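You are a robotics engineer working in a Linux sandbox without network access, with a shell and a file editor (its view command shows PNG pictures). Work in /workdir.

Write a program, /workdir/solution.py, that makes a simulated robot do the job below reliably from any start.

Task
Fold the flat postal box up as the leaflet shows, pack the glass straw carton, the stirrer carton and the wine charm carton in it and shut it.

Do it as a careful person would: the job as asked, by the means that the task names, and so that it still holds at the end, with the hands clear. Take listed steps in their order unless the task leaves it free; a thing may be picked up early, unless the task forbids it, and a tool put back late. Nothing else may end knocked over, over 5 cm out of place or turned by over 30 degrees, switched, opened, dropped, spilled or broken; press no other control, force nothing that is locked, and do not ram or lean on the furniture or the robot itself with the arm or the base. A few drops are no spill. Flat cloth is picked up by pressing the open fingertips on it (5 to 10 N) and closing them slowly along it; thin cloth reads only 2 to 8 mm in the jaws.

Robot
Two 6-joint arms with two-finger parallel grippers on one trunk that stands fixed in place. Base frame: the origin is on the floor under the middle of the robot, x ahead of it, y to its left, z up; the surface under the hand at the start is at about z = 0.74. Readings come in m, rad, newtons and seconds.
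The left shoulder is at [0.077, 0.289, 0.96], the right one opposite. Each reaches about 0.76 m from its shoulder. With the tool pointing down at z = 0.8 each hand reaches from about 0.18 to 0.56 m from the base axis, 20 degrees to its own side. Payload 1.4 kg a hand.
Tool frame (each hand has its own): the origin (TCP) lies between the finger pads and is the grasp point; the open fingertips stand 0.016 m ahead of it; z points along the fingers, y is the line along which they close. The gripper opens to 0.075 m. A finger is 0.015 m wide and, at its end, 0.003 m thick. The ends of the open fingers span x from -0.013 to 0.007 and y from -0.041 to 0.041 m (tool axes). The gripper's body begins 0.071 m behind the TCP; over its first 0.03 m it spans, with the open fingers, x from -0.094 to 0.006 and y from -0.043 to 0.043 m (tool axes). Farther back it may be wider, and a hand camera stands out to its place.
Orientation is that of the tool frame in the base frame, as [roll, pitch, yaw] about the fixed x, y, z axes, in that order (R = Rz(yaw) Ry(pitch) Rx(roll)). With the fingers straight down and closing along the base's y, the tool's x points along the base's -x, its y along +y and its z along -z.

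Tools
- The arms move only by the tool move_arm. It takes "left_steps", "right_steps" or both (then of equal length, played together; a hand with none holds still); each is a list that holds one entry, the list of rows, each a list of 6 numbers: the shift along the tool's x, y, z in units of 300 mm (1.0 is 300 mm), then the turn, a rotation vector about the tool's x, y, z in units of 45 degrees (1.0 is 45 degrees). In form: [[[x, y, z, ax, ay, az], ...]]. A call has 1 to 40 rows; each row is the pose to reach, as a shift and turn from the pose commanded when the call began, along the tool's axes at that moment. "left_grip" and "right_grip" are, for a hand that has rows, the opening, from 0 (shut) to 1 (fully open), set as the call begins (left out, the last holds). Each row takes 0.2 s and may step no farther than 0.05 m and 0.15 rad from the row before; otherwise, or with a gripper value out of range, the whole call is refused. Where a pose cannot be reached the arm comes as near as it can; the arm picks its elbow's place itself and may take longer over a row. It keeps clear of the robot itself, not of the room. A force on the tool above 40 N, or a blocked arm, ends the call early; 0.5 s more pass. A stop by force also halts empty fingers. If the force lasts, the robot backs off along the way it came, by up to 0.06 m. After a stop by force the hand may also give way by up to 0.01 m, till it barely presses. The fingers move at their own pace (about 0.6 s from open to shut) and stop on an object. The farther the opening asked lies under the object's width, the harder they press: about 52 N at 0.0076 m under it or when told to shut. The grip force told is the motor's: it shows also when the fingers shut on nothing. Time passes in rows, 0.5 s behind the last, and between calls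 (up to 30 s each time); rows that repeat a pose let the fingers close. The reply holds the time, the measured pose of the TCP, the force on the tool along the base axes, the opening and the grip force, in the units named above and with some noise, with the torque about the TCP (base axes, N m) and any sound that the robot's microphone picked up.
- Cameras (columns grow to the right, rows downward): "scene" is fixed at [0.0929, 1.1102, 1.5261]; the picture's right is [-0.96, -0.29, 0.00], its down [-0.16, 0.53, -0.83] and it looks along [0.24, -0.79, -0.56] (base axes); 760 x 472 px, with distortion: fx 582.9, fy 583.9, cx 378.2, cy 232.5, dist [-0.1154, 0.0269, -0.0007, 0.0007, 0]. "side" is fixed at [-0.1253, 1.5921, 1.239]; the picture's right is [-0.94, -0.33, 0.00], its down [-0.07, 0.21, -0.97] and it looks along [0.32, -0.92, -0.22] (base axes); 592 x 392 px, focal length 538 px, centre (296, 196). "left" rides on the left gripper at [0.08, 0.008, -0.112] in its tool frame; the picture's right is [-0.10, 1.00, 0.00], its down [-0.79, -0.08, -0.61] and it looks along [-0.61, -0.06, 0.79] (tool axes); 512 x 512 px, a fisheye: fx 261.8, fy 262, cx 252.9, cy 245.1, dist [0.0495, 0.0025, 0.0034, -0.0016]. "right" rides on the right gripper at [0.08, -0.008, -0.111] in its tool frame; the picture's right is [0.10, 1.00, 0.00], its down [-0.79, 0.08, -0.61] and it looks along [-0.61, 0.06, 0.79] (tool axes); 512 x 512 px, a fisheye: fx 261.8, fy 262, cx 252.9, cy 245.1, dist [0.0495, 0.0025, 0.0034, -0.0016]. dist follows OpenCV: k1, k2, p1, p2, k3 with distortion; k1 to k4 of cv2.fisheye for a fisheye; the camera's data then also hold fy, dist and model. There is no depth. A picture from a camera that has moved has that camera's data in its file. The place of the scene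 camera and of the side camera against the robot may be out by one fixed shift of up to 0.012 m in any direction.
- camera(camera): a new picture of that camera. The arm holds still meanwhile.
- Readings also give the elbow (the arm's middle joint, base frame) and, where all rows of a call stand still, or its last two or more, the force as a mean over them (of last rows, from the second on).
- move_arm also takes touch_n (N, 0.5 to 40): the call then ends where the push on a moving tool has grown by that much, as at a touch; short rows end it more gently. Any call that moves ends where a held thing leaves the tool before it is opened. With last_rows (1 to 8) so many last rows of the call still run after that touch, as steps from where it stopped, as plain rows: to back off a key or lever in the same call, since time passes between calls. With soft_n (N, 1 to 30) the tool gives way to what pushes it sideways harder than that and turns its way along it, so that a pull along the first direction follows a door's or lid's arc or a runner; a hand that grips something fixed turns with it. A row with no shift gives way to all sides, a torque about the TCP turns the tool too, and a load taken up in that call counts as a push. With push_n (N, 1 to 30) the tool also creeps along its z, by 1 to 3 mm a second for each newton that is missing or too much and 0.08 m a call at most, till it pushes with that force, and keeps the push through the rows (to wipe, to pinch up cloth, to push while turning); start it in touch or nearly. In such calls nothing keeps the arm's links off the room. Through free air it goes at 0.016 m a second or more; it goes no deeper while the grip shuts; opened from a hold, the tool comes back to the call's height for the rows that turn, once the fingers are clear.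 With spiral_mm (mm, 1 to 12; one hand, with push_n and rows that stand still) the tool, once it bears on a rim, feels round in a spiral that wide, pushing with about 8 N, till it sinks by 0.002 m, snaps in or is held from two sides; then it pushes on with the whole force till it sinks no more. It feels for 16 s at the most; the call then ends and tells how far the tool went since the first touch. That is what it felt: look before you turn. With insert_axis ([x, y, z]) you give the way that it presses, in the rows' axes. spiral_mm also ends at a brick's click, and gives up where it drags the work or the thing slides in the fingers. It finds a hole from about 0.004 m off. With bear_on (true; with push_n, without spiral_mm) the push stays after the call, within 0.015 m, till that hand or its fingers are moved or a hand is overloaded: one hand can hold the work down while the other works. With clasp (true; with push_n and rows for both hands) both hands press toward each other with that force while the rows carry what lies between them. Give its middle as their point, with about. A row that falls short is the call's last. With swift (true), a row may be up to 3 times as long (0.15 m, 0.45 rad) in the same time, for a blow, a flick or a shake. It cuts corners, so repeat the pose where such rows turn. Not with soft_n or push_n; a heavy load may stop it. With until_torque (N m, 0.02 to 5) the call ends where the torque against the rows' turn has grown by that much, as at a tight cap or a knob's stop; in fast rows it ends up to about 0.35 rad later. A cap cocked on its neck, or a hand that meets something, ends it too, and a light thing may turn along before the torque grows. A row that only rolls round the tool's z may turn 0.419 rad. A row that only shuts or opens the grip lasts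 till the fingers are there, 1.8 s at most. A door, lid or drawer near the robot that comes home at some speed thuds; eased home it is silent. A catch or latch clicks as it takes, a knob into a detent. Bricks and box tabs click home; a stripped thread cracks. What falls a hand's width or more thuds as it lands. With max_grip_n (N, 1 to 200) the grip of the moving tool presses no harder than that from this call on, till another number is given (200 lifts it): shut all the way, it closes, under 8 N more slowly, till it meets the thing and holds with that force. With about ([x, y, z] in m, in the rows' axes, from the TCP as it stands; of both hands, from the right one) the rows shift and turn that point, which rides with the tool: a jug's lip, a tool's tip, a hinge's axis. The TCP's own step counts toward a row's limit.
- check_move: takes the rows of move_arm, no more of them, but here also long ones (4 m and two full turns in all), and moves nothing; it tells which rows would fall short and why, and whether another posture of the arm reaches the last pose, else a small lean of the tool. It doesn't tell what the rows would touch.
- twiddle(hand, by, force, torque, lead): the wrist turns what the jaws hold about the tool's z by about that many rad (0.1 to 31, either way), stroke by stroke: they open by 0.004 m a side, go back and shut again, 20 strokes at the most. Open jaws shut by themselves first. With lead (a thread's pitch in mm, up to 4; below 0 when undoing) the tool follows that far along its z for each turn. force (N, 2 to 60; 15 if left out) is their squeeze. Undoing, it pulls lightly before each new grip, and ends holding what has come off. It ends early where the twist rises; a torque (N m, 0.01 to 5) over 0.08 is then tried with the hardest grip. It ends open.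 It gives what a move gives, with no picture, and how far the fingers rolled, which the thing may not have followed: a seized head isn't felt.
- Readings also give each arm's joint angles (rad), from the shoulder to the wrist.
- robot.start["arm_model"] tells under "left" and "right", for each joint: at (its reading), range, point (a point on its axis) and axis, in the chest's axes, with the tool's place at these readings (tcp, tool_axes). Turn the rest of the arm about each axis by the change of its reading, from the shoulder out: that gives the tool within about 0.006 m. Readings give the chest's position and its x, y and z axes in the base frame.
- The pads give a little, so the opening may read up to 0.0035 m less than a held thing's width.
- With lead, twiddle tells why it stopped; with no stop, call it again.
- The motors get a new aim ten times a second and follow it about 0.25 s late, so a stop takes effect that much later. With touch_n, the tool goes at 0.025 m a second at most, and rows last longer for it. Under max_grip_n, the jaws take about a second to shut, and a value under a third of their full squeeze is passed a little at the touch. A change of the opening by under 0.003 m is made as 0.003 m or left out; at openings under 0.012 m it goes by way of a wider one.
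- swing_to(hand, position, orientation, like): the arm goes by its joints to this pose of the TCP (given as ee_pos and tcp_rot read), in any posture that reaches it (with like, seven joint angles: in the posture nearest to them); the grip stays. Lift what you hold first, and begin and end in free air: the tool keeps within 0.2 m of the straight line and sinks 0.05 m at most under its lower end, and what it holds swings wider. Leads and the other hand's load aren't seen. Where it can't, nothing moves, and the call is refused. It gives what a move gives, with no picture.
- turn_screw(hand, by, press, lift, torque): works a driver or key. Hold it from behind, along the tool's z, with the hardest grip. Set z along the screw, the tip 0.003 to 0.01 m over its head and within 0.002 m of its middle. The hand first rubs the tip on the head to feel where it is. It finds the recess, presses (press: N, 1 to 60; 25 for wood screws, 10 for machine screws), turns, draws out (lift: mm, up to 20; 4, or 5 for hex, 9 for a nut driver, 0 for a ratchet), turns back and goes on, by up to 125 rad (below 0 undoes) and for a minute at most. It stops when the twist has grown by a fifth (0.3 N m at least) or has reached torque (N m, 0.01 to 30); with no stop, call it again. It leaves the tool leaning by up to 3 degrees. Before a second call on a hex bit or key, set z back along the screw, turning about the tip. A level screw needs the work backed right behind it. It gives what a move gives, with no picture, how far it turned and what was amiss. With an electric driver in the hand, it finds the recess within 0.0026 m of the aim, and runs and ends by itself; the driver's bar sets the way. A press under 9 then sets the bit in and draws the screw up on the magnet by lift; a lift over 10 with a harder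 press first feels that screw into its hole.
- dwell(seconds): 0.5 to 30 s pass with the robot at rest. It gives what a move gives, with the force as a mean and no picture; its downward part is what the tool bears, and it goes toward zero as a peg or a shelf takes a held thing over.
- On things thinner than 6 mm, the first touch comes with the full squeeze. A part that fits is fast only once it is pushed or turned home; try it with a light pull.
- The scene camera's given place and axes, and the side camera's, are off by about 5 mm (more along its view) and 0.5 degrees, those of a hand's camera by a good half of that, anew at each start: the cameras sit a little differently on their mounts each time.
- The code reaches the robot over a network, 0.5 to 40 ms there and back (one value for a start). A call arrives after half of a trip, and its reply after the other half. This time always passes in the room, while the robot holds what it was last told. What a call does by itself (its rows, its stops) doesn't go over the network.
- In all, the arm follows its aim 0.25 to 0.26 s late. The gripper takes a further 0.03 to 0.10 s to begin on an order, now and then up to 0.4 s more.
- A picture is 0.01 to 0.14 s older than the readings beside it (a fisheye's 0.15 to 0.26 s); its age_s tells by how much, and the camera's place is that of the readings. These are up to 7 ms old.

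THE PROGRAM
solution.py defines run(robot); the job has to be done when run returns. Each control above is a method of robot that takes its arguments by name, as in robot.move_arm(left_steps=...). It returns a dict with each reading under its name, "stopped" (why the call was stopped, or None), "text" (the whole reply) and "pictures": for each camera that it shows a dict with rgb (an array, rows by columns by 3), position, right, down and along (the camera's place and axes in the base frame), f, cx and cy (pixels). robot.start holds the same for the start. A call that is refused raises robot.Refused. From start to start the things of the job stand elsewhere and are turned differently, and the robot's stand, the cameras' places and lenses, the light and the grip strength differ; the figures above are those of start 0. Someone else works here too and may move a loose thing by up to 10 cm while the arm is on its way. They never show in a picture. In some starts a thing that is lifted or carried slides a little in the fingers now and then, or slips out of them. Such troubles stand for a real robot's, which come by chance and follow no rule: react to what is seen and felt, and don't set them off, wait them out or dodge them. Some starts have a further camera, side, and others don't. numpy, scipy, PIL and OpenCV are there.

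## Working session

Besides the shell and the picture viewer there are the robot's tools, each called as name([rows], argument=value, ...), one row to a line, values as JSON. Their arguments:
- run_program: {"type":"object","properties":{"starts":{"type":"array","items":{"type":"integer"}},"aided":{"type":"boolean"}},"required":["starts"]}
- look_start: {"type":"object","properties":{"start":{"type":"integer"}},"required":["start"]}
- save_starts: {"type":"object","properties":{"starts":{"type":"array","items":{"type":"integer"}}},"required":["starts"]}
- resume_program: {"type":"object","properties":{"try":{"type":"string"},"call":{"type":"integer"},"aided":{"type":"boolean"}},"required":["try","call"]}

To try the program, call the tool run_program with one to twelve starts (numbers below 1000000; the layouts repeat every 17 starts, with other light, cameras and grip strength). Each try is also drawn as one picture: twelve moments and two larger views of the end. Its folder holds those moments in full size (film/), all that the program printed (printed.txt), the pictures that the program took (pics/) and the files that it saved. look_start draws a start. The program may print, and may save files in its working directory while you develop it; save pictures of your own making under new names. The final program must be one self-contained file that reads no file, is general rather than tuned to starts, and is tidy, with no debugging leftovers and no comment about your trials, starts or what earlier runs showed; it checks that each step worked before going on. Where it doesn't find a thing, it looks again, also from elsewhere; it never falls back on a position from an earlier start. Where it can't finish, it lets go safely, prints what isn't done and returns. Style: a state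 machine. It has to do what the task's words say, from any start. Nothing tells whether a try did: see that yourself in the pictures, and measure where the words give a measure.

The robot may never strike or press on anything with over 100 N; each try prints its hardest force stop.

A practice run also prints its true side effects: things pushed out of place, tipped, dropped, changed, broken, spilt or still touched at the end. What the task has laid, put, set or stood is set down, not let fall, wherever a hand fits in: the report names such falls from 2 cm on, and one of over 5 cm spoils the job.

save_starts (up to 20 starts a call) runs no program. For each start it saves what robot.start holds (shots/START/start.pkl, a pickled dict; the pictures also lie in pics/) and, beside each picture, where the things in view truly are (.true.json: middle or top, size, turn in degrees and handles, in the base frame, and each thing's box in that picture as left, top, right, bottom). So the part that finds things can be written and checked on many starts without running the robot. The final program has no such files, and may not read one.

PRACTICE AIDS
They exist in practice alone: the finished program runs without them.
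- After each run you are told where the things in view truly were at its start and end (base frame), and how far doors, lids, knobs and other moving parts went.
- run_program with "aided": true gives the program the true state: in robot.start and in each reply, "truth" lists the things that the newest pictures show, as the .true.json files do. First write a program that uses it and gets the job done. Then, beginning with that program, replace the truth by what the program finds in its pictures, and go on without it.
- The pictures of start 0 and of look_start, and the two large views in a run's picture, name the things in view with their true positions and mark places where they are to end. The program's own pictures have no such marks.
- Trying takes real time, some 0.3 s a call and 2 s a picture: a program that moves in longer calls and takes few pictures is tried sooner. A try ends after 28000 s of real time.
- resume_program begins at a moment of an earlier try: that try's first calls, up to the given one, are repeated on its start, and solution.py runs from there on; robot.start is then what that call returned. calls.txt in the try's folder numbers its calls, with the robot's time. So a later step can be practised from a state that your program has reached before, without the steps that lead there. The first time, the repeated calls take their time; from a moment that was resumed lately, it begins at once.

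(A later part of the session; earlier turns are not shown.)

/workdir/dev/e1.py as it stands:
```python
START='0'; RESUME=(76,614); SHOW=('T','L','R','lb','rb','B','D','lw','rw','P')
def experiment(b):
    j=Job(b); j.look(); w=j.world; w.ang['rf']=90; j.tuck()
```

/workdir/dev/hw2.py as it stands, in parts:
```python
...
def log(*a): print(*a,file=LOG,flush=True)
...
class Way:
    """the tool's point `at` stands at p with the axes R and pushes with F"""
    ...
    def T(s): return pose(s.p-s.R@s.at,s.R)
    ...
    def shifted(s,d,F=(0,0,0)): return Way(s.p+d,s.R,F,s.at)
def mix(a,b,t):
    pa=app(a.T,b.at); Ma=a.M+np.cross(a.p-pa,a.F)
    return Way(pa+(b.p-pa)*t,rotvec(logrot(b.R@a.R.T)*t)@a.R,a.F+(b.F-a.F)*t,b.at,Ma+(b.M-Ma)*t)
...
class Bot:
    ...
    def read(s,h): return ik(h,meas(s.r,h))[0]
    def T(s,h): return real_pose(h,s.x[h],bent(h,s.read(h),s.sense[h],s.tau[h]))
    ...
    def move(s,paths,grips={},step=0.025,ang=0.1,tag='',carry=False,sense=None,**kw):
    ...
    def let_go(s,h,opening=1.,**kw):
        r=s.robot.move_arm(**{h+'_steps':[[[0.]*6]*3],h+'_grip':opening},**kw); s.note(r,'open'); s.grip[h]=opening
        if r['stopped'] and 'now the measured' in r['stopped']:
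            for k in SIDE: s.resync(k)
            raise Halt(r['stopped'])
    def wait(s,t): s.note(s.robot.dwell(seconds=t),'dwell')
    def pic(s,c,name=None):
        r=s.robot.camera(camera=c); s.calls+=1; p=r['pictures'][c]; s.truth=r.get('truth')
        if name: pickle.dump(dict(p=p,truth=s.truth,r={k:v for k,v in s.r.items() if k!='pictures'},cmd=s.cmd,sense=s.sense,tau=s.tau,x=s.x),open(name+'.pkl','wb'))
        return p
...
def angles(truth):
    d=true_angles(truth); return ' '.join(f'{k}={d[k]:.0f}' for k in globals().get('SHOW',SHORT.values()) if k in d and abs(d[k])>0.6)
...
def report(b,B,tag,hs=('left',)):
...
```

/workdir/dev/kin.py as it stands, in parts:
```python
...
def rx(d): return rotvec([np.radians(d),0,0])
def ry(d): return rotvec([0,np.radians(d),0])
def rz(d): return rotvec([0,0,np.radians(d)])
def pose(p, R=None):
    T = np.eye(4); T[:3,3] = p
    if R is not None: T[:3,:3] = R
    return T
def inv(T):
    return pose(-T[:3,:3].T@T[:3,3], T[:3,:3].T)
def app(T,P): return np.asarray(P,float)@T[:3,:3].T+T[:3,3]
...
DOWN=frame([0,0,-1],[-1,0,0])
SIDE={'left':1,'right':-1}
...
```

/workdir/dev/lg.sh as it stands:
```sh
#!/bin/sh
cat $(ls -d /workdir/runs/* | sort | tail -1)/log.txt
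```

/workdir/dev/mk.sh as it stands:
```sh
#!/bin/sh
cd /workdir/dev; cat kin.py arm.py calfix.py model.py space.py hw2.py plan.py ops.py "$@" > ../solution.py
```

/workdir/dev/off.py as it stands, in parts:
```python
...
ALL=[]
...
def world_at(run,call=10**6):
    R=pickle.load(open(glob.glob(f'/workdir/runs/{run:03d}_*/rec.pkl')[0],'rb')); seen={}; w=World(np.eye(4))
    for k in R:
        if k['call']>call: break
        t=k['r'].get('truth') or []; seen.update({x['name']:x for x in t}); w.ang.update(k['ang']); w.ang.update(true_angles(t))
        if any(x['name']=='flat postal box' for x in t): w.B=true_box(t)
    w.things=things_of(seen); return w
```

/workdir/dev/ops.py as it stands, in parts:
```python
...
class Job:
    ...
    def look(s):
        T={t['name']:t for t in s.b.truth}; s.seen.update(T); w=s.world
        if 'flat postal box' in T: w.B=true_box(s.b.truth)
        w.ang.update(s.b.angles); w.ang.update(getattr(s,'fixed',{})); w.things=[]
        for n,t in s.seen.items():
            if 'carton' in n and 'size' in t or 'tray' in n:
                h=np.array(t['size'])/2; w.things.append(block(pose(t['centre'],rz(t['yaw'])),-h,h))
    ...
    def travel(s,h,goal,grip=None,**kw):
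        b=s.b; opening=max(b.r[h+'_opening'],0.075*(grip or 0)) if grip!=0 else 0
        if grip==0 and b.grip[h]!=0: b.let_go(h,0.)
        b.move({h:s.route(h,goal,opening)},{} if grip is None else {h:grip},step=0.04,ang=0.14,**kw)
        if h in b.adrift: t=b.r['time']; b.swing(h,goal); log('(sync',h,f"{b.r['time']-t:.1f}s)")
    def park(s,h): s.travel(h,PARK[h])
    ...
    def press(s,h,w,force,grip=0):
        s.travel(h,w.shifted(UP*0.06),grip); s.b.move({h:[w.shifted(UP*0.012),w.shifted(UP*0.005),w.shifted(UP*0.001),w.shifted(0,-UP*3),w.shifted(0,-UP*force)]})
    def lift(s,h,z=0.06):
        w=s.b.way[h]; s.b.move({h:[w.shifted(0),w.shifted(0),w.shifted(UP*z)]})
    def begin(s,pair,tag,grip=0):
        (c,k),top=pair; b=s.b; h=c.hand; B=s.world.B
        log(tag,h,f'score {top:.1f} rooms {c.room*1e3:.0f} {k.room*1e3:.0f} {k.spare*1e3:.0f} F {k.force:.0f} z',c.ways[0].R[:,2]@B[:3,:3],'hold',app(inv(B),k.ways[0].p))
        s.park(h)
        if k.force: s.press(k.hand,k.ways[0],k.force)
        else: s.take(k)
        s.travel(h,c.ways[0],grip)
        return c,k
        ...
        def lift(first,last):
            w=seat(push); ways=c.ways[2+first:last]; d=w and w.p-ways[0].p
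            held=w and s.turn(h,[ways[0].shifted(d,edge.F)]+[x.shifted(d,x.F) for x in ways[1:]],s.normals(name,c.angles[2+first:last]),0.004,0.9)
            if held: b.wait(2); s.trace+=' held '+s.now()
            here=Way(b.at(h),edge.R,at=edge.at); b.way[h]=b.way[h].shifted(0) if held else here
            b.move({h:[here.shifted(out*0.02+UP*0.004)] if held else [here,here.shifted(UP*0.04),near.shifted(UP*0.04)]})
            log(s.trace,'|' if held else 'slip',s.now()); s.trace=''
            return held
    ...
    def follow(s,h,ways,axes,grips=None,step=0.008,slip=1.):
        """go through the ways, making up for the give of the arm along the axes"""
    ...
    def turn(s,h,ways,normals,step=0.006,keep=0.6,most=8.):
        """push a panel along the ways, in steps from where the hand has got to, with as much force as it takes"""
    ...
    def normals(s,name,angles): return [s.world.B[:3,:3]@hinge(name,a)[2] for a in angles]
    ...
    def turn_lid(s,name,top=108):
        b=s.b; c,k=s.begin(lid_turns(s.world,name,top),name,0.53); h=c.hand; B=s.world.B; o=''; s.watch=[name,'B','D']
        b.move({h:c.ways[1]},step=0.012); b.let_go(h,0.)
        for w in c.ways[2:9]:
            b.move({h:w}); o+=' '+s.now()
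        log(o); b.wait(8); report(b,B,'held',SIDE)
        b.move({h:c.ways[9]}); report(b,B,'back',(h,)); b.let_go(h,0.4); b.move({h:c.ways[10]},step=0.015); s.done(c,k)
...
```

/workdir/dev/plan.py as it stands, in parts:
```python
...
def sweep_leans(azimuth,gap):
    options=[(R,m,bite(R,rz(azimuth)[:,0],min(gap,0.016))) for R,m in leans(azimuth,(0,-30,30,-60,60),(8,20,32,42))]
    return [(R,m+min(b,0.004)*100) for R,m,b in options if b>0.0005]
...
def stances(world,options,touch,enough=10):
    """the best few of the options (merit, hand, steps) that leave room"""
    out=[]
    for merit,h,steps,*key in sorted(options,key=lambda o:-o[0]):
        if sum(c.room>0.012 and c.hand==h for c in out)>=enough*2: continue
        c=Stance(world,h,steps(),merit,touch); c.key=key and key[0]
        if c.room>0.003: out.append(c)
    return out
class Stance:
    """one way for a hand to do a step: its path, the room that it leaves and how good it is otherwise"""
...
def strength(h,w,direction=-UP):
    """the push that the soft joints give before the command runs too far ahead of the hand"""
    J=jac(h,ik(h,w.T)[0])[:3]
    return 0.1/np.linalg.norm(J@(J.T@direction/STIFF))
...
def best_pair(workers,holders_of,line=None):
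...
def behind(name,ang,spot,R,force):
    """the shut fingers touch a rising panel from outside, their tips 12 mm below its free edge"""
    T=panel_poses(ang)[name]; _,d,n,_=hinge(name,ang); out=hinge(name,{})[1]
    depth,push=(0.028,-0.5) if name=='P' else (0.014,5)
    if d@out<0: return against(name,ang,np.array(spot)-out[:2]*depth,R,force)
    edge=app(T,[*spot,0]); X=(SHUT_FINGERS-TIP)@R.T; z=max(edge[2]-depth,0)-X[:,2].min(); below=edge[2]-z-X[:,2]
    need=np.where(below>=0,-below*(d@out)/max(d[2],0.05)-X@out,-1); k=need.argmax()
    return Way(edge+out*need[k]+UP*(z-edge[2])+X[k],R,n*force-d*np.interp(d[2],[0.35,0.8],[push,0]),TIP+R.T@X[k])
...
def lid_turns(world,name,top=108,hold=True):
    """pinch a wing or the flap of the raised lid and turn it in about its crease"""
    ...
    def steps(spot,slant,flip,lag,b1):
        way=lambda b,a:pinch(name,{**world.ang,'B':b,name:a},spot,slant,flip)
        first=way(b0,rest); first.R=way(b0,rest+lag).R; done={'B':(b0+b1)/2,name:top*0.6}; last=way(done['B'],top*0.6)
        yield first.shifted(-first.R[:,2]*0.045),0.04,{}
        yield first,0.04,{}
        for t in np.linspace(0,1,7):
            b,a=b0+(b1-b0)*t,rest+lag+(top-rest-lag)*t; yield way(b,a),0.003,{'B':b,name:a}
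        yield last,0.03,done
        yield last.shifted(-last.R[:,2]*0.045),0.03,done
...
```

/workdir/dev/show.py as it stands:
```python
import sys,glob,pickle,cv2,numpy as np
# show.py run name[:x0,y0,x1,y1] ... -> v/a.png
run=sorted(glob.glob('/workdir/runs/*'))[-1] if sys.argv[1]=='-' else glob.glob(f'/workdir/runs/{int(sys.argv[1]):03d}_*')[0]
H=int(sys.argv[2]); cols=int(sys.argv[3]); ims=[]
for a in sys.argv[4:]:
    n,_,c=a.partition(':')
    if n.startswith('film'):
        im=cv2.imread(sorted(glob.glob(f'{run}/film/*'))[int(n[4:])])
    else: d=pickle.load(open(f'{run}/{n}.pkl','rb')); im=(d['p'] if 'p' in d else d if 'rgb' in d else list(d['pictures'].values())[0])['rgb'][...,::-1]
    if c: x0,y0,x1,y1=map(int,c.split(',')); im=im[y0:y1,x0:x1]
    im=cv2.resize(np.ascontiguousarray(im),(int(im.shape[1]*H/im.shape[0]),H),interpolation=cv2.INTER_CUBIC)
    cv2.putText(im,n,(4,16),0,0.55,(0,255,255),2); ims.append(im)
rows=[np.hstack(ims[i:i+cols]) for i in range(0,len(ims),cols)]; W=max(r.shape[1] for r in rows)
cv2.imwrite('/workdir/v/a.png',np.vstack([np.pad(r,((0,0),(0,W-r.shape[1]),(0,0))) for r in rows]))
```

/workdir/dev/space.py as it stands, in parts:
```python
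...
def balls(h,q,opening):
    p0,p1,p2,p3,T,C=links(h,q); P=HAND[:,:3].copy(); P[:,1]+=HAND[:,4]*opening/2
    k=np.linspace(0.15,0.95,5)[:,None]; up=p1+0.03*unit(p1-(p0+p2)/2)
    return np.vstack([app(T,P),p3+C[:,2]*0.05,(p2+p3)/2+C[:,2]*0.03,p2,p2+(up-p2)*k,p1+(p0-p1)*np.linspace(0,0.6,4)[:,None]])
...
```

```bash
cd /workdir/dev; python3 - <<'E'
p=open('plan.py').read()
p+='''
def horn_ways(v,az,side,roll):
    R=lambda tilt:ry(-tilt)@rx(side)@rz(roll)@DOWN
    return [Way([u,v,z],R(t)) for u,z,t in ((-0.0725,0.057,32),(-0.075,0.064,30),(-0.105,0.064,22),(-0.066,0.0605,22))]
def horn_shuts(world):
    rest={k:world.ang[k] for k in 'BD'}
    stages=[({'B':b,'D':d},2.) for b,d in ((55,9),(66,11),(78,13),(87,16),(88,26),(88,36),(88,46),(88,54),(88,61),(88,67),(88,72),(88,76),(88,81),(89,85),(90,89))]
    options=[(m-abs(v)*2,h,partial(fold_steps,'D',(0.268,v),R,rest,stages)) for R,m in sweep_leans(180,0.02) for h in SIDE for v in (0,-0.03,0.03)]
    def horns(h):
        out=[]
        for v,side,roll in product((0,-0.03,0.03),(0,-15,15,-30,30),(90,270)):
            c=Stance(world,h,[(w,0,{'B':88,'D':65,'P':105}) for w in horn_ways(v,0,side,roll)],-abs(side)/100-abs(v)*2,('F','T','I','P','lf','rf')); c.force=12
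            if c.room>0: out.append(c)
        return out
    workers=stances(world,options,('D','P'))
    for c in workers: c.balls=c.balls[:-3]
    return best_pair(workers,horns)
'''
open('plan.py','w').write(p)
o=open('ops.py').read()
o+='''    def horn(s):
        b=s.b; c,k=s.begin(horn_shuts(s.world),'shut'); h,g=c.hand,k.hand; B=s.world.B; s.trace=''; s.watch=['B','D','P']; axes=lambda a,z:[[(B[:3,0],a),(UP,z),(B[:3,1],0.01)]]*20
        b.move({h:c.ways[1:3]},step=0.008); ok=s.turn(h,c.ways[2:-8],s.normals('D',c.angles[2:-8]),0.016,0.5,8); log(s.trace,ok,'call',b.calls); s.trace=''; report(b,B,' ',(h,))
        if not ok: return
        b.move({g:k.ways[:3]},step=0.01); s.follow(h,c.ways[-8:-5],axes(0.012,0.012)); log(s.trace,'call',b.calls); s.trace=''; report(b,B,'low',SIDE); b.pic('scene','a')
        for t in np.linspace(0.3,1,8):
            w=mix(k.ways[2],k.ways[3],t); s.follow(g,[w.shifted(0,B[:3,0]*5*t)],axes(0.02,0.012)); report(b,B,'push',SIDE)
        b.pic('scene','b'); log('call',b.calls)
        for w in c.ways[-5:-2]: s.follow(h,[w.shifted(0,w.F*3)],axes(0.012,0.025)); report(b,B,'down',SIDE)
        b.move({g:[k.ways[3],k.ways[2].shifted(UP*0.005),k.ways[2].shifted(UP*0.03-B[:3,0]*0.05)]},step=0.01); report(b,B,'out',SIDE)
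        for w in c.ways[-2:]: s.follow(h,[w.shifted(0,w.F*3)],axes(0.012,0.025)); report(b,B,'down',(h,))
        b.move({h:w.shifted(0,-UP*12)}); report(b,B,'pressed',(h,)); b.wait(5); s.lift(h,0.12); report(b,B,'lifted',(h,)); b.wait(20); report(b,B,'free',(h,)); s.park(g); s.park(h); b.pic('scene','c'); report(b,B,'free',())
'''
open('ops.py','w').write(o)
E
cat > t17.py <<'E'
from off import *
w=world_at(76,614); w.ang['rf']=90; B0=w.B
for p in ((0.4,0.1,70),(0.42,0.12,56),(0.43,0.08,90)):
    w.B=pose([*p[:2],TABLE],rz(p[2])); r=horn_shuts(w); print(p,r[1]); ALL.clear()
    if r[0]: c,k=r[0]; R=w.B[:3,:3]; print(c.hand,c.room,k.room,k.spare,app(inv(w.B),c.ways[-1].p),app(inv(w.B),k.ways[0].p),'\n',(R.T@c.ways[-1].R).T[[0,2]].ravel(),(R.T@k.ways[0].R).T[[0,2]].ravel(),strength(k.hand,k.ways[0]))
E
python3 t17.py; sed -i 's/j.tuck()/j.horn()/' e1.py; ./mk.sh e1.py
```

```text
(0.4, 0.1, 70) 2.16
left 0.02184144667770396 0.025081815967291414 0.03894770260346554 [-0.0476  0.03    0.0595] [-0.0725 -0.03    0.057 ] 
 [-0.5     0.866  -0.     -0.4589 -0.265  -0.848 ] [ 0.      1.      0.      0.5299  0.     -0.848 ] 17.74536832830159
(0.42, 0.12, 56) 2.026889850318285
left 0.020428646351431823 0.02508181596729128 0.03784718068619568 [-0.0476  0.03    0.06  ] [-0.0725 -0.03    0.057 ] 
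 [-0.866   0.5    -0.     -0.3346 -0.5795 -0.7431] [ 0.      1.      0.      0.5299 -0.     -0.848 ] 15.165073675834496
(0.43, 0.08, 90) 2.2800000000000002
left 0.022969003267429722 0.02508181596729139 0.034384808475703424 [-0.0476  0.03    0.0609] [-0.0725 -0.03    0.057 ] 
 [-0.5997  0.7071  0.3747 -0.5299  0.     -0.848 ] [ 0.      1.      0.      0.5299  0.     -0.848 ] 19.636067072943074
```

resume_program(try="076_start0", call=614, aided=true)

```text
start 0: the program ran to its end; ended at 1330 s after 69 calls; force stops 0; side effects: none; picture: runs/078_start0/film.png
truly, at the start (base frame, m): flat postal box middle [0.393, 0.166, 0.741], turned -92.0 degrees; glass straw carton middle [0.25, -0.158, 0.753], turned 71.0 degrees; flat postal box inside top [0.395, 0.166, 0.743], turned -92.0 degrees; stirrer carton middle [0.319, -0.185, 0.753], turned 68.0 degrees; wine charm carton middle [0.387, -0.213, 0.754], turned 65.0 degrees; white order tray middle [0.319, -0.185, 0.746], turned 68.0 degrees; flat postal box front wall middle [0.29, 0.169, 0.741], turned to -0.0 degrees (shut 90.0, open 0.0); flat postal box wall top middle [0.26, 0.17, 0.741], turned to -0.0 degrees (shut 90.0, open 0.0); flat postal box right front ear middle [0.287, 0.041, 0.741], turned to -0.0 degrees (shut 90.0, open 0.0); flat postal box inner wall middle [0.231, 0.171, 0.741], turned to 0.0 degrees (shut 90.0, open 0.0); flat postal box right side middle [0.39, 0.038, 0.741], turned to 0.0 degrees (shut 90.0, open 0.0); flat postal box left front ear middle [0.295, 0.297, 0.741], turned to -0.0 degrees (shut 90.0, open 0.0); flat postal box back wall middle [0.497, 0.162, 0.741], turned to -0.0 degrees (shut 90.0, open 0.0); flat postal box left side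 middle [0.397, 0.294, 0.741], turned to 0.0 degrees (shut 90.0, open 0.0); flat postal box right back ear middle [0.492, 0.035, 0.741], turned to 0.0 degrees (shut 90.0, open 0.0); flat postal box left back ear middle [0.5, 0.29, 0.741], turned to 0.0 degrees (shut 90.0, open 0.0)
truly, at the end (base frame, m): flat postal box middle [0.364, 0.117, 0.741], turned 28.0 degrees; glass straw carton middle [0.25, -0.158, 0.753], turned 71.0 degrees; flat postal box inside top [0.364, 0.118, 0.743], turned 28.0 degrees; stirrer carton middle [0.319, -0.185, 0.753], turned 68.0 degrees; wine charm carton middle [0.387, -0.213, 0.754], turned 65.0 degrees; flat postal box lid flap middle [0.339, 0.164, 0.937], turned to 20.9 degrees (shut 90.0, open 0.0); flat postal box right lid wing middle [0.415, 0.221, 0.849], turned to 99.1 degrees (shut 90.0, open 0.0); flat postal box lid middle [0.323, 0.194, 0.852], turned to 55.1 degrees (shut 90.0, open 0.0); white order tray middle [0.319, -0.185, 0.746], turned 68.0 degrees; flat postal box right back ear middle [0.393, 0.216, 0.768], turned to 88.3 degrees (shut 90.0, open 0.0); flat postal box back wall middle [0.32, 0.199, 0.763], turned to 52.1 degrees (shut 90.0, open 0.0); flat postal box left lid wing middle [0.25, 0.132, 0.849], turned to 100.0 degrees (shut 90.0, open 0.0); flat postal box left front ear middle [0.336, 0.018, 0.768], turned to 89.6 degrees (shut 90.0, open 0.0); flat postal box left back ear middle [0.266, 0.147, 0.768], turned to 89.6 degrees (shut 90.0, open 0.0); flat postal box right side middle [0.454, 0.165, 0.768], turned to 89.6 degrees (shut 90.0, open 0.0); flat postal box wall top middle [0.399, 0.052, 0.795], turned to 79.6 degrees (shut 90.0, open 0.0)
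truly, parts that move: flat postal box front wall turns from 90 (shut) to 0 (open) degrees: -0 at the start, -0 to 90.5 on the way, 89.6 at the end; flat postal box wall top turns from 90 (shut) to 0 (open) degrees: -0 at the start, -0 to 79.9 on the way, 79.6 at the end; flat postal box right front ear turns from 90 (shut) to 0 (open) degrees: -0 at the start, -0 to -0 on the way, -0 at the end; flat postal box inner wall turns from 90 (shut) to 0 (open) degrees: 0 at the start, 0 to 99.5 on the way, 99.5 at the end; flat postal box right side turns from 90 (shut) to 0 (open) degrees: 0 at the start, 0 to 89.7 on the way, 89.6 at the end; flat postal box left front ear turns from 90 (shut) to 0 (open) degrees: -0 at the start, -0 to 90 on the way, 89.6 at the end; flat postal box back wall turns from 90 (shut) to 0 (open) degrees: -0 at the start, -0 to 90.6 on the way, 52.1 at the end; flat postal box left side turns from 90 (shut) to 0 (open) degrees: 0 at the start, 0 to 90.5 on the way, 90.4 at the end
```

```bash
cd /workdir/dev; ./lg.sh | sed 's/T=80 //; s/L=90 //; s/R=90 //' | cut -c1-600
```

```text
shut left score 2.2 rooms 22 25 39 F 12 z [-0.4589 -0.265  -0.848 ] hold [-0.0725 -0.03    0.057 ]
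(sync left 0.7s)
(sync right 0.8s)
 38/0/70(0,7;0.0) 38/0/70(1,7;0.0) 50/1/70(2,8;-0.1) 55/2/70(3,8;-0.3) 55/2/70(3,8;-0.7) 55/3/70(4,6;-1.1) 55/3/70(1,5;-1.6) 55/4/70(2,4;-1.7) 55/5/70(-2,3;-1.9) 55/5/70(-2,3;-1.7) 55/6/70(-1,3;-1.4) 55/8/70(0,3;-1.3) 91/14/70(-1,3;-1.4) 91/21/70(-2,3;-1.2) 91/28/70(-1,3;-0.8) 91/36/70(1,4;-0.5) 91/42/70(-0,4;-0.7) True call 639
  t=1259 | l (-2 30 143) e(2 0 -2) F(-1 0 -0) g0 | box 0 0 2 -0 0 lb=92 D=42 lw=100 rw=99 P=70
 91/48/70(-2,-1;0) 91/55/70(-1,-1;1) 91/62/70(1,-2;2) call 643
low t=1264 | l (-32 32 108) e(-1 5 -3) F(-0 -1 -1) g0 | r (-105 -29 62) e(0 1 -2) F(-0 -0 0) g0 | box -10 4 1 3 0 lb=92 D=62 lw=100 rw=99 P=70
push t=1266 | l (-32 32 108) e(-1 5 -3) F(-0 -1 -1) g0 | r (-90 -31 62) e(7 -2 1) F(-0 0 1) g0 | box -10 4 1 4 0 lb=92 D=62 lw=100 rw=99 P=70
push t=1267 | l (-32 32 108) e(-1 5 -3) F(-0 -1 -1) g0 | r (-85 -32 64) e(7 -4 3) F(1 0 0) g0 | box -7 5 1 7 0 lb=92 D=62 lw=100 rw=99 P=72
push t=1268 | l (-32 32 108) e(-1 5 -4) F(-0 -1 -1) g0 | r (-82 -34 64) e(4 -4 1) F(2 1 -0) g0 | box -6 7 1 10 0 lb=92 D=62 lw=100 rw=99 P=73
push t=1269 | l (-32 32 108) e(-1 5 -4) F(-1 -1 -1) g0 | r (-79 -35 63) e(3 -5 2) F(2 1 0) g0 | box -4 8 1 12 0 lb=92 D=62 lw=100 rw=99 P=74
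push t=1269 | l (-32 33 108) e(-1 5 -4) F(-0 -1 -1) g0 | r (-75 -37 62) e(3 -7 1) F(3 1 0) g0 | box -2 10 1 14 0 B=90 D=62 lw=100 rw=99 P=75
push t=1272 | l (-32 34 107) e(-1 6 -4) F(-1 -1 -1) g0 | r (-68 -35 64) e(15 -15 3) F(1 2 1) g0 | box 0 14 1 20 0 B=90 D=62 lw=100 rw=99 P=76
push t=1275 | l (-32 34 107) e(-1 6 -4) F(-1 -1 -1) g0 | r (-66 -29 65) e(24 -9 13) F(0 1 0) g0 | box 3 20 1 29 0 lb=92 B=90 D=62 lw=100 rw=99 P=72
push t=1279 | l (-31 34 107) e(-0 6 -5) F(-0 -1 -1) g0 | r (-60 -29 62) e(26 -9 12) F(0 1 1) g0 | box 5 27 1 42 0 lb=92 B=90 D=63 lw=100 rw=99 P=70
call 663
down t=1281 | l (-36 35 95) e(3 7 -8) F(-2 -0 -4) g0 | r (-67 -34 59) e(19 -14 8) F(2 1 0) g0 | box 4 34 1 45 0 lb=92 B=90 D=69 lw=100 rw=99 P=50
down t=1284 | l (-40 37 87) e(6 17 -16) F(-2 -1 -2) g0 | r (-68 -35 58) e(18 -15 8) F(2 2 1) g0 | box 5 41 1 47 0 lb=92 B=90 D=75 lw=100 rw=99 P=27
down t=1286 | l (-42 37 78) e(7 17 -17) F(-1 -0 -1) g0 | r (-68 -34 58) e(18 -14 8) F(2 2 0) g0 | box 7 44 1 47 0 lb=91 B=87 D=83 lw=100 rw=99 P=6
out t=1290 | l (-42 37 77) e(6 17 -17) F(-1 -1 -1) g0 | r (-155 -30 92) e(-0 -0 -2) F(-0 -0 1) g0 | box 7 44 1 47 0 lb=91 B=87 D=83 lw=100 rw=99 P=19
down t=1293 | l (-45 35 66) e(7 15 -17) F(0 0 0) g0 | box 7 44 1 47 0 lb=91 B=88 D=88 lw=100 rw=99 P=19
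down t=1294 | l (-46 35 59) e(1 5 -0) F(-2 -2 -7) g0 | box 7 44 1 47 0 lb=91 B=89 D=89 lw=100 rw=99 P=10
pressed t=1295 | l (-45 35 58) e(2 5 -2) F(-2 -1 -14) g0 | box 7 44 1 47 0 lb=91 B=89 D=90 lw=100 rw=99 P=-4
lifted t=1303 | l (-47 33 179) e(0 3 -1) F(-1 -1 -2) g0 | box 2 40 1 49 0 lb=90 D=56 lw=100 rw=99 P=16
free t=1324 | l (-48 32 180) e(0 2 1) F(-1 -1 -2) g0 | box 2 40 1 49 0 lb=90 D=56 lw=100 rw=99 P=17
free t=1330 | box 5 39 1 48 0 lb=90 rb=88 B=52 D=55 lw=100 rw=99 P=21
calls 683
```

```bash
cd /workdir/dev; python3 - <<'E'
p=open('plan.py').read()
p=p[:p.index('def horn_ways')]+'''def horn_way(v,side,roll,tilt=21):
    R=ry(-tilt)@rx(side)@rz(roll)@DOWN; x=0.001 if side==0 else min((-0.005,0.007),key=lambda x:R[2,0]*x)
    return Way([-0.0738,v,0.0555],R,at=[x,-np.sign(R[0,1])*0.0055,0.015])
def horn_shuts(world):
    rest={k:world.ang[k] for k in 'BD'}
    stages=[({'B':b,'D':d},2.) for b,d in ((55,9),(66,11),(78,13),(87,16),(88,26),(88,36),(88,44),(88,50),(88,56),(88,62),(88,68),(88,74),(88,80),(89,85),(90,89))]
    options=[(m-abs(v)*2,h,partial(fold_steps,'D',(0.262,v),R,rest,stages)) for R,m in sweep_leans(180,0.02) for h in SIDE for v in (0,-0.03,0.03)]
    def horns(h):
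        out=[]
        for v,side,roll in product((0,-0.03,0.03),(0,-15,15),(90,270)):
            c=Stance(world,h,[(horn_way(v,side,roll),0.005,{'B':88,'D':65,'P':105})],-abs(side)/100-abs(v)*2,('F','T','I','P','lf','rf')); c.force=14
            if c.room>0: out.append(c)
        return out
    workers=stances(world,options,('D','P'))
    for c in workers: c.balls=c.balls[:-2]
    return best_pair(workers,horns,world.B[:3,1]*0.2)
'''
open('plan.py','w').write(p)
o=open('ops.py').read()
o=o[:o.index('    def horn(s)')]+'''    def horn(s):
        b=s.b; (c,k),top=horn_shuts(s.world); h,g=c.hand,k.hand; B=s.world.B; s.trace=''; s.watch=['B','D','P']; axes=lambda a,z:[[(B[:3,0],a),(UP,z),(B[:3,1],0.01)]]*20
        log('horn',h,top,app(inv(B),c.ways[-1].p),app(inv(B),k.ways[0].p)); s.park(h); b.let_go(g,0.3); b.let_go(g,0.005/0.075); s.press(g,k.ways[0],k.force,None); s.travel(h,c.ways[0],0)
        b.move({h:c.ways[1:3]},step=0.008); ok=s.turn(h,c.ways[2:-8],s.normals('D',c.angles[2:-8]),0.016,0.5,8); log(s.trace,ok,'call',b.calls); s.trace=''; report(b,B,' ',SIDE)
        if not ok: return
        for i,w in enumerate(c.ways[-8:-2]):
            s.follow(h,[w.shifted(0,w.F*(1+0.4*i))],axes(0.012,0.025)); report(b,B,'down',SIDE)
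            if i in (1,4): b.pic('side','ab'[i>1])
        log('call',b.calls); w0=k.ways[0]
        b.move({g:[w0.shifted(0),w0.shifted(UP*0.004),w0.shifted(UP*0.01-B[:3,0]*0.02),w0.shifted(UP*0.04-B[:3,0]*0.06)]},step=0.01); report(b,B,'out',SIDE)
        for w in c.ways[-2:]: s.follow(h,[w.shifted(0,w.F*3)],axes(0.012,0.025)); report(b,B,'down',(h,))
        b.move({h:w.shifted(0,-UP*12)}); report(b,B,'pressed',(h,)); b.wait(5); s.lift(h,0.12); report(b,B,'lifted',(h,)); b.wait(20); report(b,B,'free',(h,)); s.park(g); s.park(h); b.pic('scene','c'); report(b,B,'free',())
'''
open('ops.py','w').write(o)
E
cat > t17.py <<'E'
from off import *
w=world_at(75,583); w.ang['rf']=90
for top in (130,136,142): print(top,lid_turns(w,'P',top)[1])
w.ang['P']=78
for p in ((0.4,0.1,70),(0.412,0.192,84),(0.43,0.08,90)):
    w.B=pose([*p[:2],TABLE],rz(p[2])); r=horn_shuts(w); print(p,r[1]); ALL.clear()
    if r[0]: c,k=r[0]; R=w.B[:3,:3]; print(c.hand,c.room,k.room,k.spare,app(inv(w.B),c.ways[-1].p),app(inv(w.B),k.ways[0].p),strength(k.hand,k.ways[0]))
E
python3 t17.py
```

```text
130 1.3624062437564555
136 1.1048695595106313
142 1.021472732442182
(0.4, 0.1, 70) 1.7832924950819915
left 0.020721996936635057 0.02446474681901644 0.01958411458800979 [-0.0416  0.03    0.0599] [-0.0738  0.      0.0555] 20.18638460979289
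(0.412, 0.192, 84) 1.7832924950820006
left 0.022577998436004543 0.019870158159143003 0.01958411458800997 [-0.0416  0.03    0.0599] [-0.0738  0.      0.0555] 17.543690373173334
(0.43, 0.08, 90) 1.9359562658156504
left 0.02067338675645072 0.02446474681901635 0.015604101392868028 [-0.0416  0.      0.0593] [-0.0738 -0.03    0.0555] 21.401044001865753
```

```bash
cd /workdir/dev; cat > e1.py <<'E'
START='0'; RESUME=(75,583); SHOW=('lb','B','D','P')
def experiment(b):
    j=Job(b); j.look(); w=j.world; w.ang['rf']=90; j.turn_lid('P',136); j.horn()
E
sed -i "s/done={'B':(b0+b1)\/2,name:top\*0.6}; last=way(done\['B'\],top\*0.6)/done={'B':(b0+b1)\/2,name:top*0.63}; last=way(done['B'],top*0.63)/" plan.py; ./mk.sh e1.py
```

```text
(no output)
```

resume_program(try="075_start0", call=583, aided=true)

```text
start 0: the program ran to its end; ended at 1234 s after 32 calls; force stops 0; side effects: postal box roll is still touched; postal box lid is still touched; picture: runs/079_start0/film.png
truly, at the start (base frame, m): flat postal box middle [0.393, 0.166, 0.741], turned -92.0 degrees; glass straw carton middle [0.25, -0.158, 0.753], turned 71.0 degrees; flat postal box inside top [0.395, 0.166, 0.743], turned -92.0 degrees; stirrer carton middle [0.319, -0.185, 0.753], turned 68.0 degrees; wine charm carton middle [0.387, -0.213, 0.754], turned 65.0 degrees; white order tray middle [0.319, -0.185, 0.746], turned 68.0 degrees; flat postal box front wall middle [0.29, 0.169, 0.741], turned to -0.0 degrees (shut 90.0, open 0.0); flat postal box wall top middle [0.26, 0.17, 0.741], turned to -0.0 degrees (shut 90.0, open 0.0); flat postal box right front ear middle [0.287, 0.041, 0.741], turned to -0.0 degrees (shut 90.0, open 0.0); flat postal box inner wall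 middle [0.231, 0.171, 0.741], turned to 0.0 degrees (shut 90.0, open 0.0); flat postal box right side middle [0.39, 0.038, 0.741], turned to 0.0 degrees (shut 90.0, open 0.0); flat postal box left front ear middle [0.295, 0.297, 0.741], turned to -0.0 degrees (shut 90.0, open 0.0); flat postal box back wall middle [0.497, 0.162, 0.741], turned to -0.0 degrees (shut 90.0, open 0.0); flat postal box left side middle [0.397, 0.294, 0.741], turned to 0.0 degrees (shut 90.0, open 0.0); flat postal box right back ear middle [0.492, 0.035, 0.741], turned to 0.0 degrees (shut 90.0, open 0.0); flat postal box left back ear middle [0.5, 0.29, 0.741], turned to 0.0 degrees (shut 90.0, open 0.0)
truly, at the end (base frame, m): flat postal box middle [0.411, 0.192, 0.741], turned -5.0 degrees; glass straw carton middle [0.25, -0.158, 0.753], turned 71.0 degrees; flat postal box inside top [0.412, 0.193, 0.743], turned -5.0 degrees; stirrer carton middle [0.319, -0.185, 0.753], turned 68.0 degrees; wine charm carton middle [0.387, -0.213, 0.754], turned 65.0 degrees; flat postal box wall top middle [0.404, 0.119, 0.795], turned to 80.0 degrees (shut 90.0, open 0.0); flat postal box inner wall middle [0.405, 0.123, 0.769], turned to 99.1 degrees (shut 90.0, open 0.0); flat postal box front wall middle [0.404, 0.116, 0.768], turned to 90.5 degrees (shut 90.0, open 0.0); flat postal box lid middle [0.428, 0.366, 0.818], turned to -0.0 degrees (shut 90.0, open 0.0); flat postal box lid flap middle [0.433, 0.413, 0.881], turned to 79.3 degrees (shut 90.0, open 0.0); flat postal box left lid wing middle [0.334, 0.366, 0.835], turned to 100.2 degrees (shut 90.0, open 0.0); flat postal box right front ear middle [0.476, 0.112, 0.768], turned to 90.0 degrees (shut 90.0, open 0.0); flat postal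 box right side middle [0.513, 0.182, 0.768], turned to 89.7 degrees (shut 90.0, open 0.0); flat postal box left side middle [0.311, 0.201, 0.768], turned to 90.4 degrees (shut 90.0, open 0.0); flat postal box back wall middle [0.421, 0.289, 0.758], turned to 37.6 degrees (shut 90.0, open 0.0); flat postal box right lid wing middle [0.52, 0.348, 0.835], turned to 99.3 degrees (shut 90.0, open 0.0)
truly, parts that move: flat postal box front wall turns from 90 (shut) to 0 (open) degrees: -0 at the start, -0 to 90.5 on the way, 90.5 at the end; flat postal box wall top turns from 90 (shut) to 0 (open) degrees: -0 at the start, -0 to 80.1 on the way, 80 at the end; flat postal box right front ear turns from 90 (shut) to 0 (open) degrees: -0 at the start, -0 to 90 on the way, 90 at the end; flat postal box inner wall turns from 90 (shut) to 0 (open) degrees: 0 at the start, 0 to 99.2 on the way, 99.1 at the end; flat postal box right side turns from 90 (shut) to 0 (open) degrees: 0 at the start, 0 to 89.7 on the way, 89.7 at the end; flat postal box left front ear turns from 90 (shut) to 0 (open) degrees: -0 at the start, -0 to -0 on the way, -0 at the end; flat postal box back wall turns from 90 (shut) to 0 (open) degrees: -0 at the start, -0.2 to 86.3 on the way, 37.6 at the end; flat postal box left side turns from 90 (shut) to 0 (open) degrees: 0 at the start, 0 to 90.5 on the way, 90.4 at the end
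```

```bash
cd /workdir/dev; ./lg.sh | cut -c1-600
```

```text
P left score 1.1 rooms 12 31 24 F 10 z [-0.6037 -0.6428 -0.4716] hold [-0.0725  0.      0.057 ]
(sync left 0.7s)
(sync right 0.7s)
 -1/38/-0 18/38/1 41/38/1 65/38/1 88/38/1 111/24/1 134/21/0
held t=1198 | l (233 -1 83) e(1 -1 3) F(-1 1 0) g2 | r (-71 1 58) e(1 1 1) F(-0 -0 -10) g0 | box 0 -1 1 -1 0 B=21 P=134
back t=1200 | l (236 0 124) e(0 0 -1) F(-1 1 0) g2 | box 1 0 1 0 0 lb=92 P=85
-> lb=92 B=29 P=79 call 605
horn left 1.7675329636231356 [-0.0416  0.03    0.0599] [-0.0738  0.      0.0555]
 30/-0/79(9,15;0.0) 38/-0/79(8,19;0.0) False call 615
  t=1234 | l (209 43 70) e(-13 5 -1) F(-0 -0 0) g0 | r (-73 0 58) e(0 0 2) F(-0 -0 -14) g6 | box 0 0 1 0 0 B=38 P=79
calls 615
```

```bash
cd /workdir/dev; cat > e1.py <<'E'
START='0'; RESUME=(79,605); SHOW=('lb','B','D','P')
def experiment(b):
    j=Job(b); j.look(); w=j.world; w.ang['rf']=90; j.horn()
E
sed -i "s/depth,push=(0.028,-0.5) if name=='P' else (0.014,5)/depth,push=(0.028,-0.5) if name=='P' else (0.014,0) if name=='D' else (0.014,5)/; s/for b,d in ((55,9),(66,11),(78,13),(87,16),(88,26),(88,36),(88,44)/for b,d in ((44,5),(55,7),(66,9),(78,11),(87,15),(88,26),(88,36),(88,44)/" plan.py
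python3 - <<'E'
o=open('ops.py').read()
o=o.replace("""ok=s.turn(h,c.ways[2:-8],s.normals('D',c.angles[2:-8]),0.016,0.5,8); log(s.trace,ok,'call',b.calls); s.trace=''; report(b,B,' ',SIDE)
        if not ok: return
""","""s.follow(h,c.ways[3:-8],axes(0.012,0.012),step=0.01); log(s.trace,'call',b.calls); s.trace=''; report(b,B,' ',SIDE)
""")
open('ops.py','w').write(o)
E
./mk.sh e1.py
```

```text
(no output)
```

resume_program(try="079_start0", call=605, aided=true)

```text
start 0: the program ran to its end; ended at 1299 s after 46 calls; force stops 0; side effects: none; picture: runs/080_start0/film.png
truly, at the start (base frame, m): flat postal box middle [0.393, 0.166, 0.741], turned -92.0 degrees; glass straw carton middle [0.25, -0.158, 0.753], turned 71.0 degrees; flat postal box inside top [0.395, 0.166, 0.743], turned -92.0 degrees; stirrer carton middle [0.319, -0.185, 0.753], turned 68.0 degrees; wine charm carton middle [0.387, -0.213, 0.754], turned 65.0 degrees; white order tray middle [0.319, -0.185, 0.746], turned 68.0 degrees; flat postal box front wall middle [0.29, 0.169, 0.741], turned to -0.0 degrees (shut 90.0, open 0.0); flat postal box wall top middle [0.26, 0.17, 0.741], turned to -0.0 degrees (shut 90.0, open 0.0); flat postal box right front ear middle [0.287, 0.041, 0.741], turned to -0.0 degrees (shut 90.0, open 0.0); flat postal box inner wall middle [0.231, 0.171, 0.741], turned to 0.0 degrees (shut 90.0, open 0.0); flat postal box right side middle [0.39, 0.038, 0.741], turned to 0.0 degrees (shut 90.0, open 0.0); flat postal box left front ear middle [0.295, 0.297, 0.741], turned to -0.0 degrees (shut 90.0, open 0.0); flat postal box back wall middle [0.497, 0.162, 0.741], turned to -0.0 degrees (shut 90.0, open 0.0); flat postal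 box left side middle [0.397, 0.294, 0.741], turned to 0.0 degrees (shut 90.0, open 0.0); flat postal box right back ear middle [0.492, 0.035, 0.741], turned to 0.0 degrees (shut 90.0, open 0.0); flat postal box left back ear middle [0.5, 0.29, 0.741], turned to 0.0 degrees (shut 90.0, open 0.0)
truly, at the end (base frame, m): flat postal box middle [0.41, 0.193, 0.741], turned -6.0 degrees; glass straw carton middle [0.25, -0.158, 0.753], turned 71.0 degrees; flat postal box inside top [0.41, 0.195, 0.743], turned -6.0 degrees; stirrer carton middle [0.319, -0.185, 0.753], turned 68.0 degrees; wine charm carton middle [0.387, -0.213, 0.754], turned 65.0 degrees; flat postal box left back ear middle [0.346, 0.273, 0.768], turned to 91.2 degrees (shut 90.0, open 0.0); white order tray middle [0.319, -0.185, 0.746], turned 68.0 degrees; flat postal box back wall middle [0.418, 0.271, 0.768], turned to 87.9 degrees (shut 90.0, open 0.0); flat postal box left lid wing middle [0.318, 0.207, 0.772], turned to 100.0 degrees (shut 90.0, open 0.0); flat postal box lid middle [0.411, 0.2, 0.792], turned to 94.2 degrees (shut 90.0, open 0.0); flat postal box left side middle [0.309, 0.203, 0.768], turned to 90.4 degrees (shut 90.0, open 0.0); flat postal box right back ear middle [0.489, 0.258, 0.768], turned to 91.5 degrees (shut 90.0, open 0.0); flat postal box wall top middle [0.403, 0.12, 0.795], turned to 79.9 degrees (shut 90.0, open 0.0); flat postal box right lid wing middle [0.504, 0.189, 0.772], turned to 99.0 degrees (shut 90.0, open 0.0); flat postal box lid flap middle [0.404, 0.128, 0.767], turned to 85.6 degrees (shut 90.0, open 0.0); flat postal box inner wall middle [0.403, 0.124, 0.77], turned to 99.2 degrees (shut 90.0, open 0.0)
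truly, parts that move: flat postal box front wall turns from 90 (shut) to 0 (open) degrees: -0 at the start, -0 to 90.5 on the way, 89.6 at the end; flat postal box wall top turns from 90 (shut) to 0 (open) degrees: -0 at the start, -0 to 80 on the way, 79.9 at the end; flat postal box right front ear turns from 90 (shut) to 0 (open) degrees: -0 at the start, -0 to -0 on the way, -0 at the end; flat postal box inner wall turns from 90 (shut) to 0 (open) degrees: 0 at the start, 0 to 99.2 on the way, 99.2 at the end; flat postal box right side turns from 90 (shut) to 0 (open) degrees: 0 at the start, 0 to 89.8 on the way, 89.8 at the end; flat postal box left front ear turns from 90 (shut) to 0 (open) degrees: -0 at the start, -0 to -0 on the way, -0 at the end; flat postal box back wall turns from 90 (shut) to 0 (open) degrees: -0 at the start, -0 to 90.6 on the way, 87.9 at the end; flat postal box left side turns from 90 (shut) to 0 (open) degrees: 0 at the start, 0 to 90.4 on the way, 90.4 at the end
```

```bash
cd /workdir/dev; ./lg.sh | cut -c1-600
```

```text
horn left 1.669308133419436 [-0.0416  0.03    0.0594] [-0.0738  0.      0.0555]
(sync left 0.8s)
(sync right 0.7s)
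 50/2/79(-7,2;0) .49/2/79(-2,3;5) 59/3/79(-1,-2;7) 70/4/79(-1,-1;7) 81/6/79(2,-1;8) 90/9/79(2,-1;6) 91/20/79(5,-2;5) .91/22/79(1,-0;2) 91/32/79(1,-0;1) 91/40/79(1,0;0) call 625
  t=1245 | l (4 30 145) e(1 1 -0) F(-2 -0 -1) g0 | r (-79 6 56) e(-5 6 1) F(1 -1 -14) g6 | box 0 -1 2 0 1 lb=92 B=91 D=40 P=79
down t=1246 | l (-6 30 134) e(1 -0 -2) F(-1 0 -1) g0 | r (-79 6 56) e(-5 6 1) F(1 -1 -14) g6 | box 0 -1 2 0 0 lb=92 B=91 D=47 P=79
down t=1247 | l (-14 30 123) e(1 -0 -3) F(-2 0 -2) g0 | r (-79 5 56) e(-6 5 1) F(1 -1 -15) g5 | box 0 0 1 0 0 lb=92 B=90 D=53 P=85
down t=1248 | l (-21 30 113) e(1 -0 -4) F(-1 1 -1) g0 | r (-79 6 56) e(-5 6 1) F(1 -1 -14) g5 | box 0 0 1 0 0 lb=92 B=90 D=60 P=91
down t=1249 | l (-25 30 105) e(4 0 -0) F(-4 -1 -5) g0 | r (-79 6 56) e(-5 6 1) F(1 -1 -15) g5 | box 0 0 1 0 0 lb=92 B=90 D=64 P=95
down t=1251 | l (-33 36 90) e(3 11 -12) F(-1 -0 -1) g0 | r (-79 6 56) e(-5 6 1) F(1 -1 -15) g6 | box 0 0 1 0 0 lb=92 B=90 D=74 P=98
down t=1254 | l (-36 36 78) e(5 16 -16) F(-0 -0 -0) g0 | r (-79 6 56) e(-5 6 1) F(1 -1 -15) g6 | box 0 0 1 0 0 lb=92 B=87 D=82 P=94
call 637
out t=1257 | l (-36 36 78) e(5 16 -16) F(0 -0 -0) g0 | r (-133 0 92) e(0 0 -4) F(-1 0 1) g6 | box 0 -1 1 0 0 lb=92 B=87 D=82 P=94
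down t=1260 | l (-38 35 66) e(8 15 -18) F(0 0 0) g0 | box 0 0 1 0 0 lb=91 B=88 D=92 P=87
down t=1263 | l (-40 35 55) e(9 15 -16) F(0 -0 0) g0 | box 1 2 1 0 0 lb=91 B=88 D=94 P=86
pressed t=1264 | l (-35 38 50) e(6 8 -9) F(-0 -0 -9) g0 | box 1 2 1 -1 0 lb=91 B=88 D=95 P=85
lifted t=1273 | l (-41 31 180) e(0 1 0) F(-0 0 -0) g0 | box 1 2 1 -1 0 lb=91 B=88 D=94 P=86
free t=1293 | l (-42 30 181) e(-0 0 2) F(-0 0 -0) g0 | box 1 2 1 -1 0 lb=91 B=88 D=94 P=86
free t=1299 | box 1 2 1 -1 0 lb=91 B=88 D=94 P=86
calls 651
```

```bash
cd /workdir/dev; python3 show.py - 400 3 a:200,100,420,290 b:200,100,420,290 c:270,190,470,360
```

```text
(no output)
```

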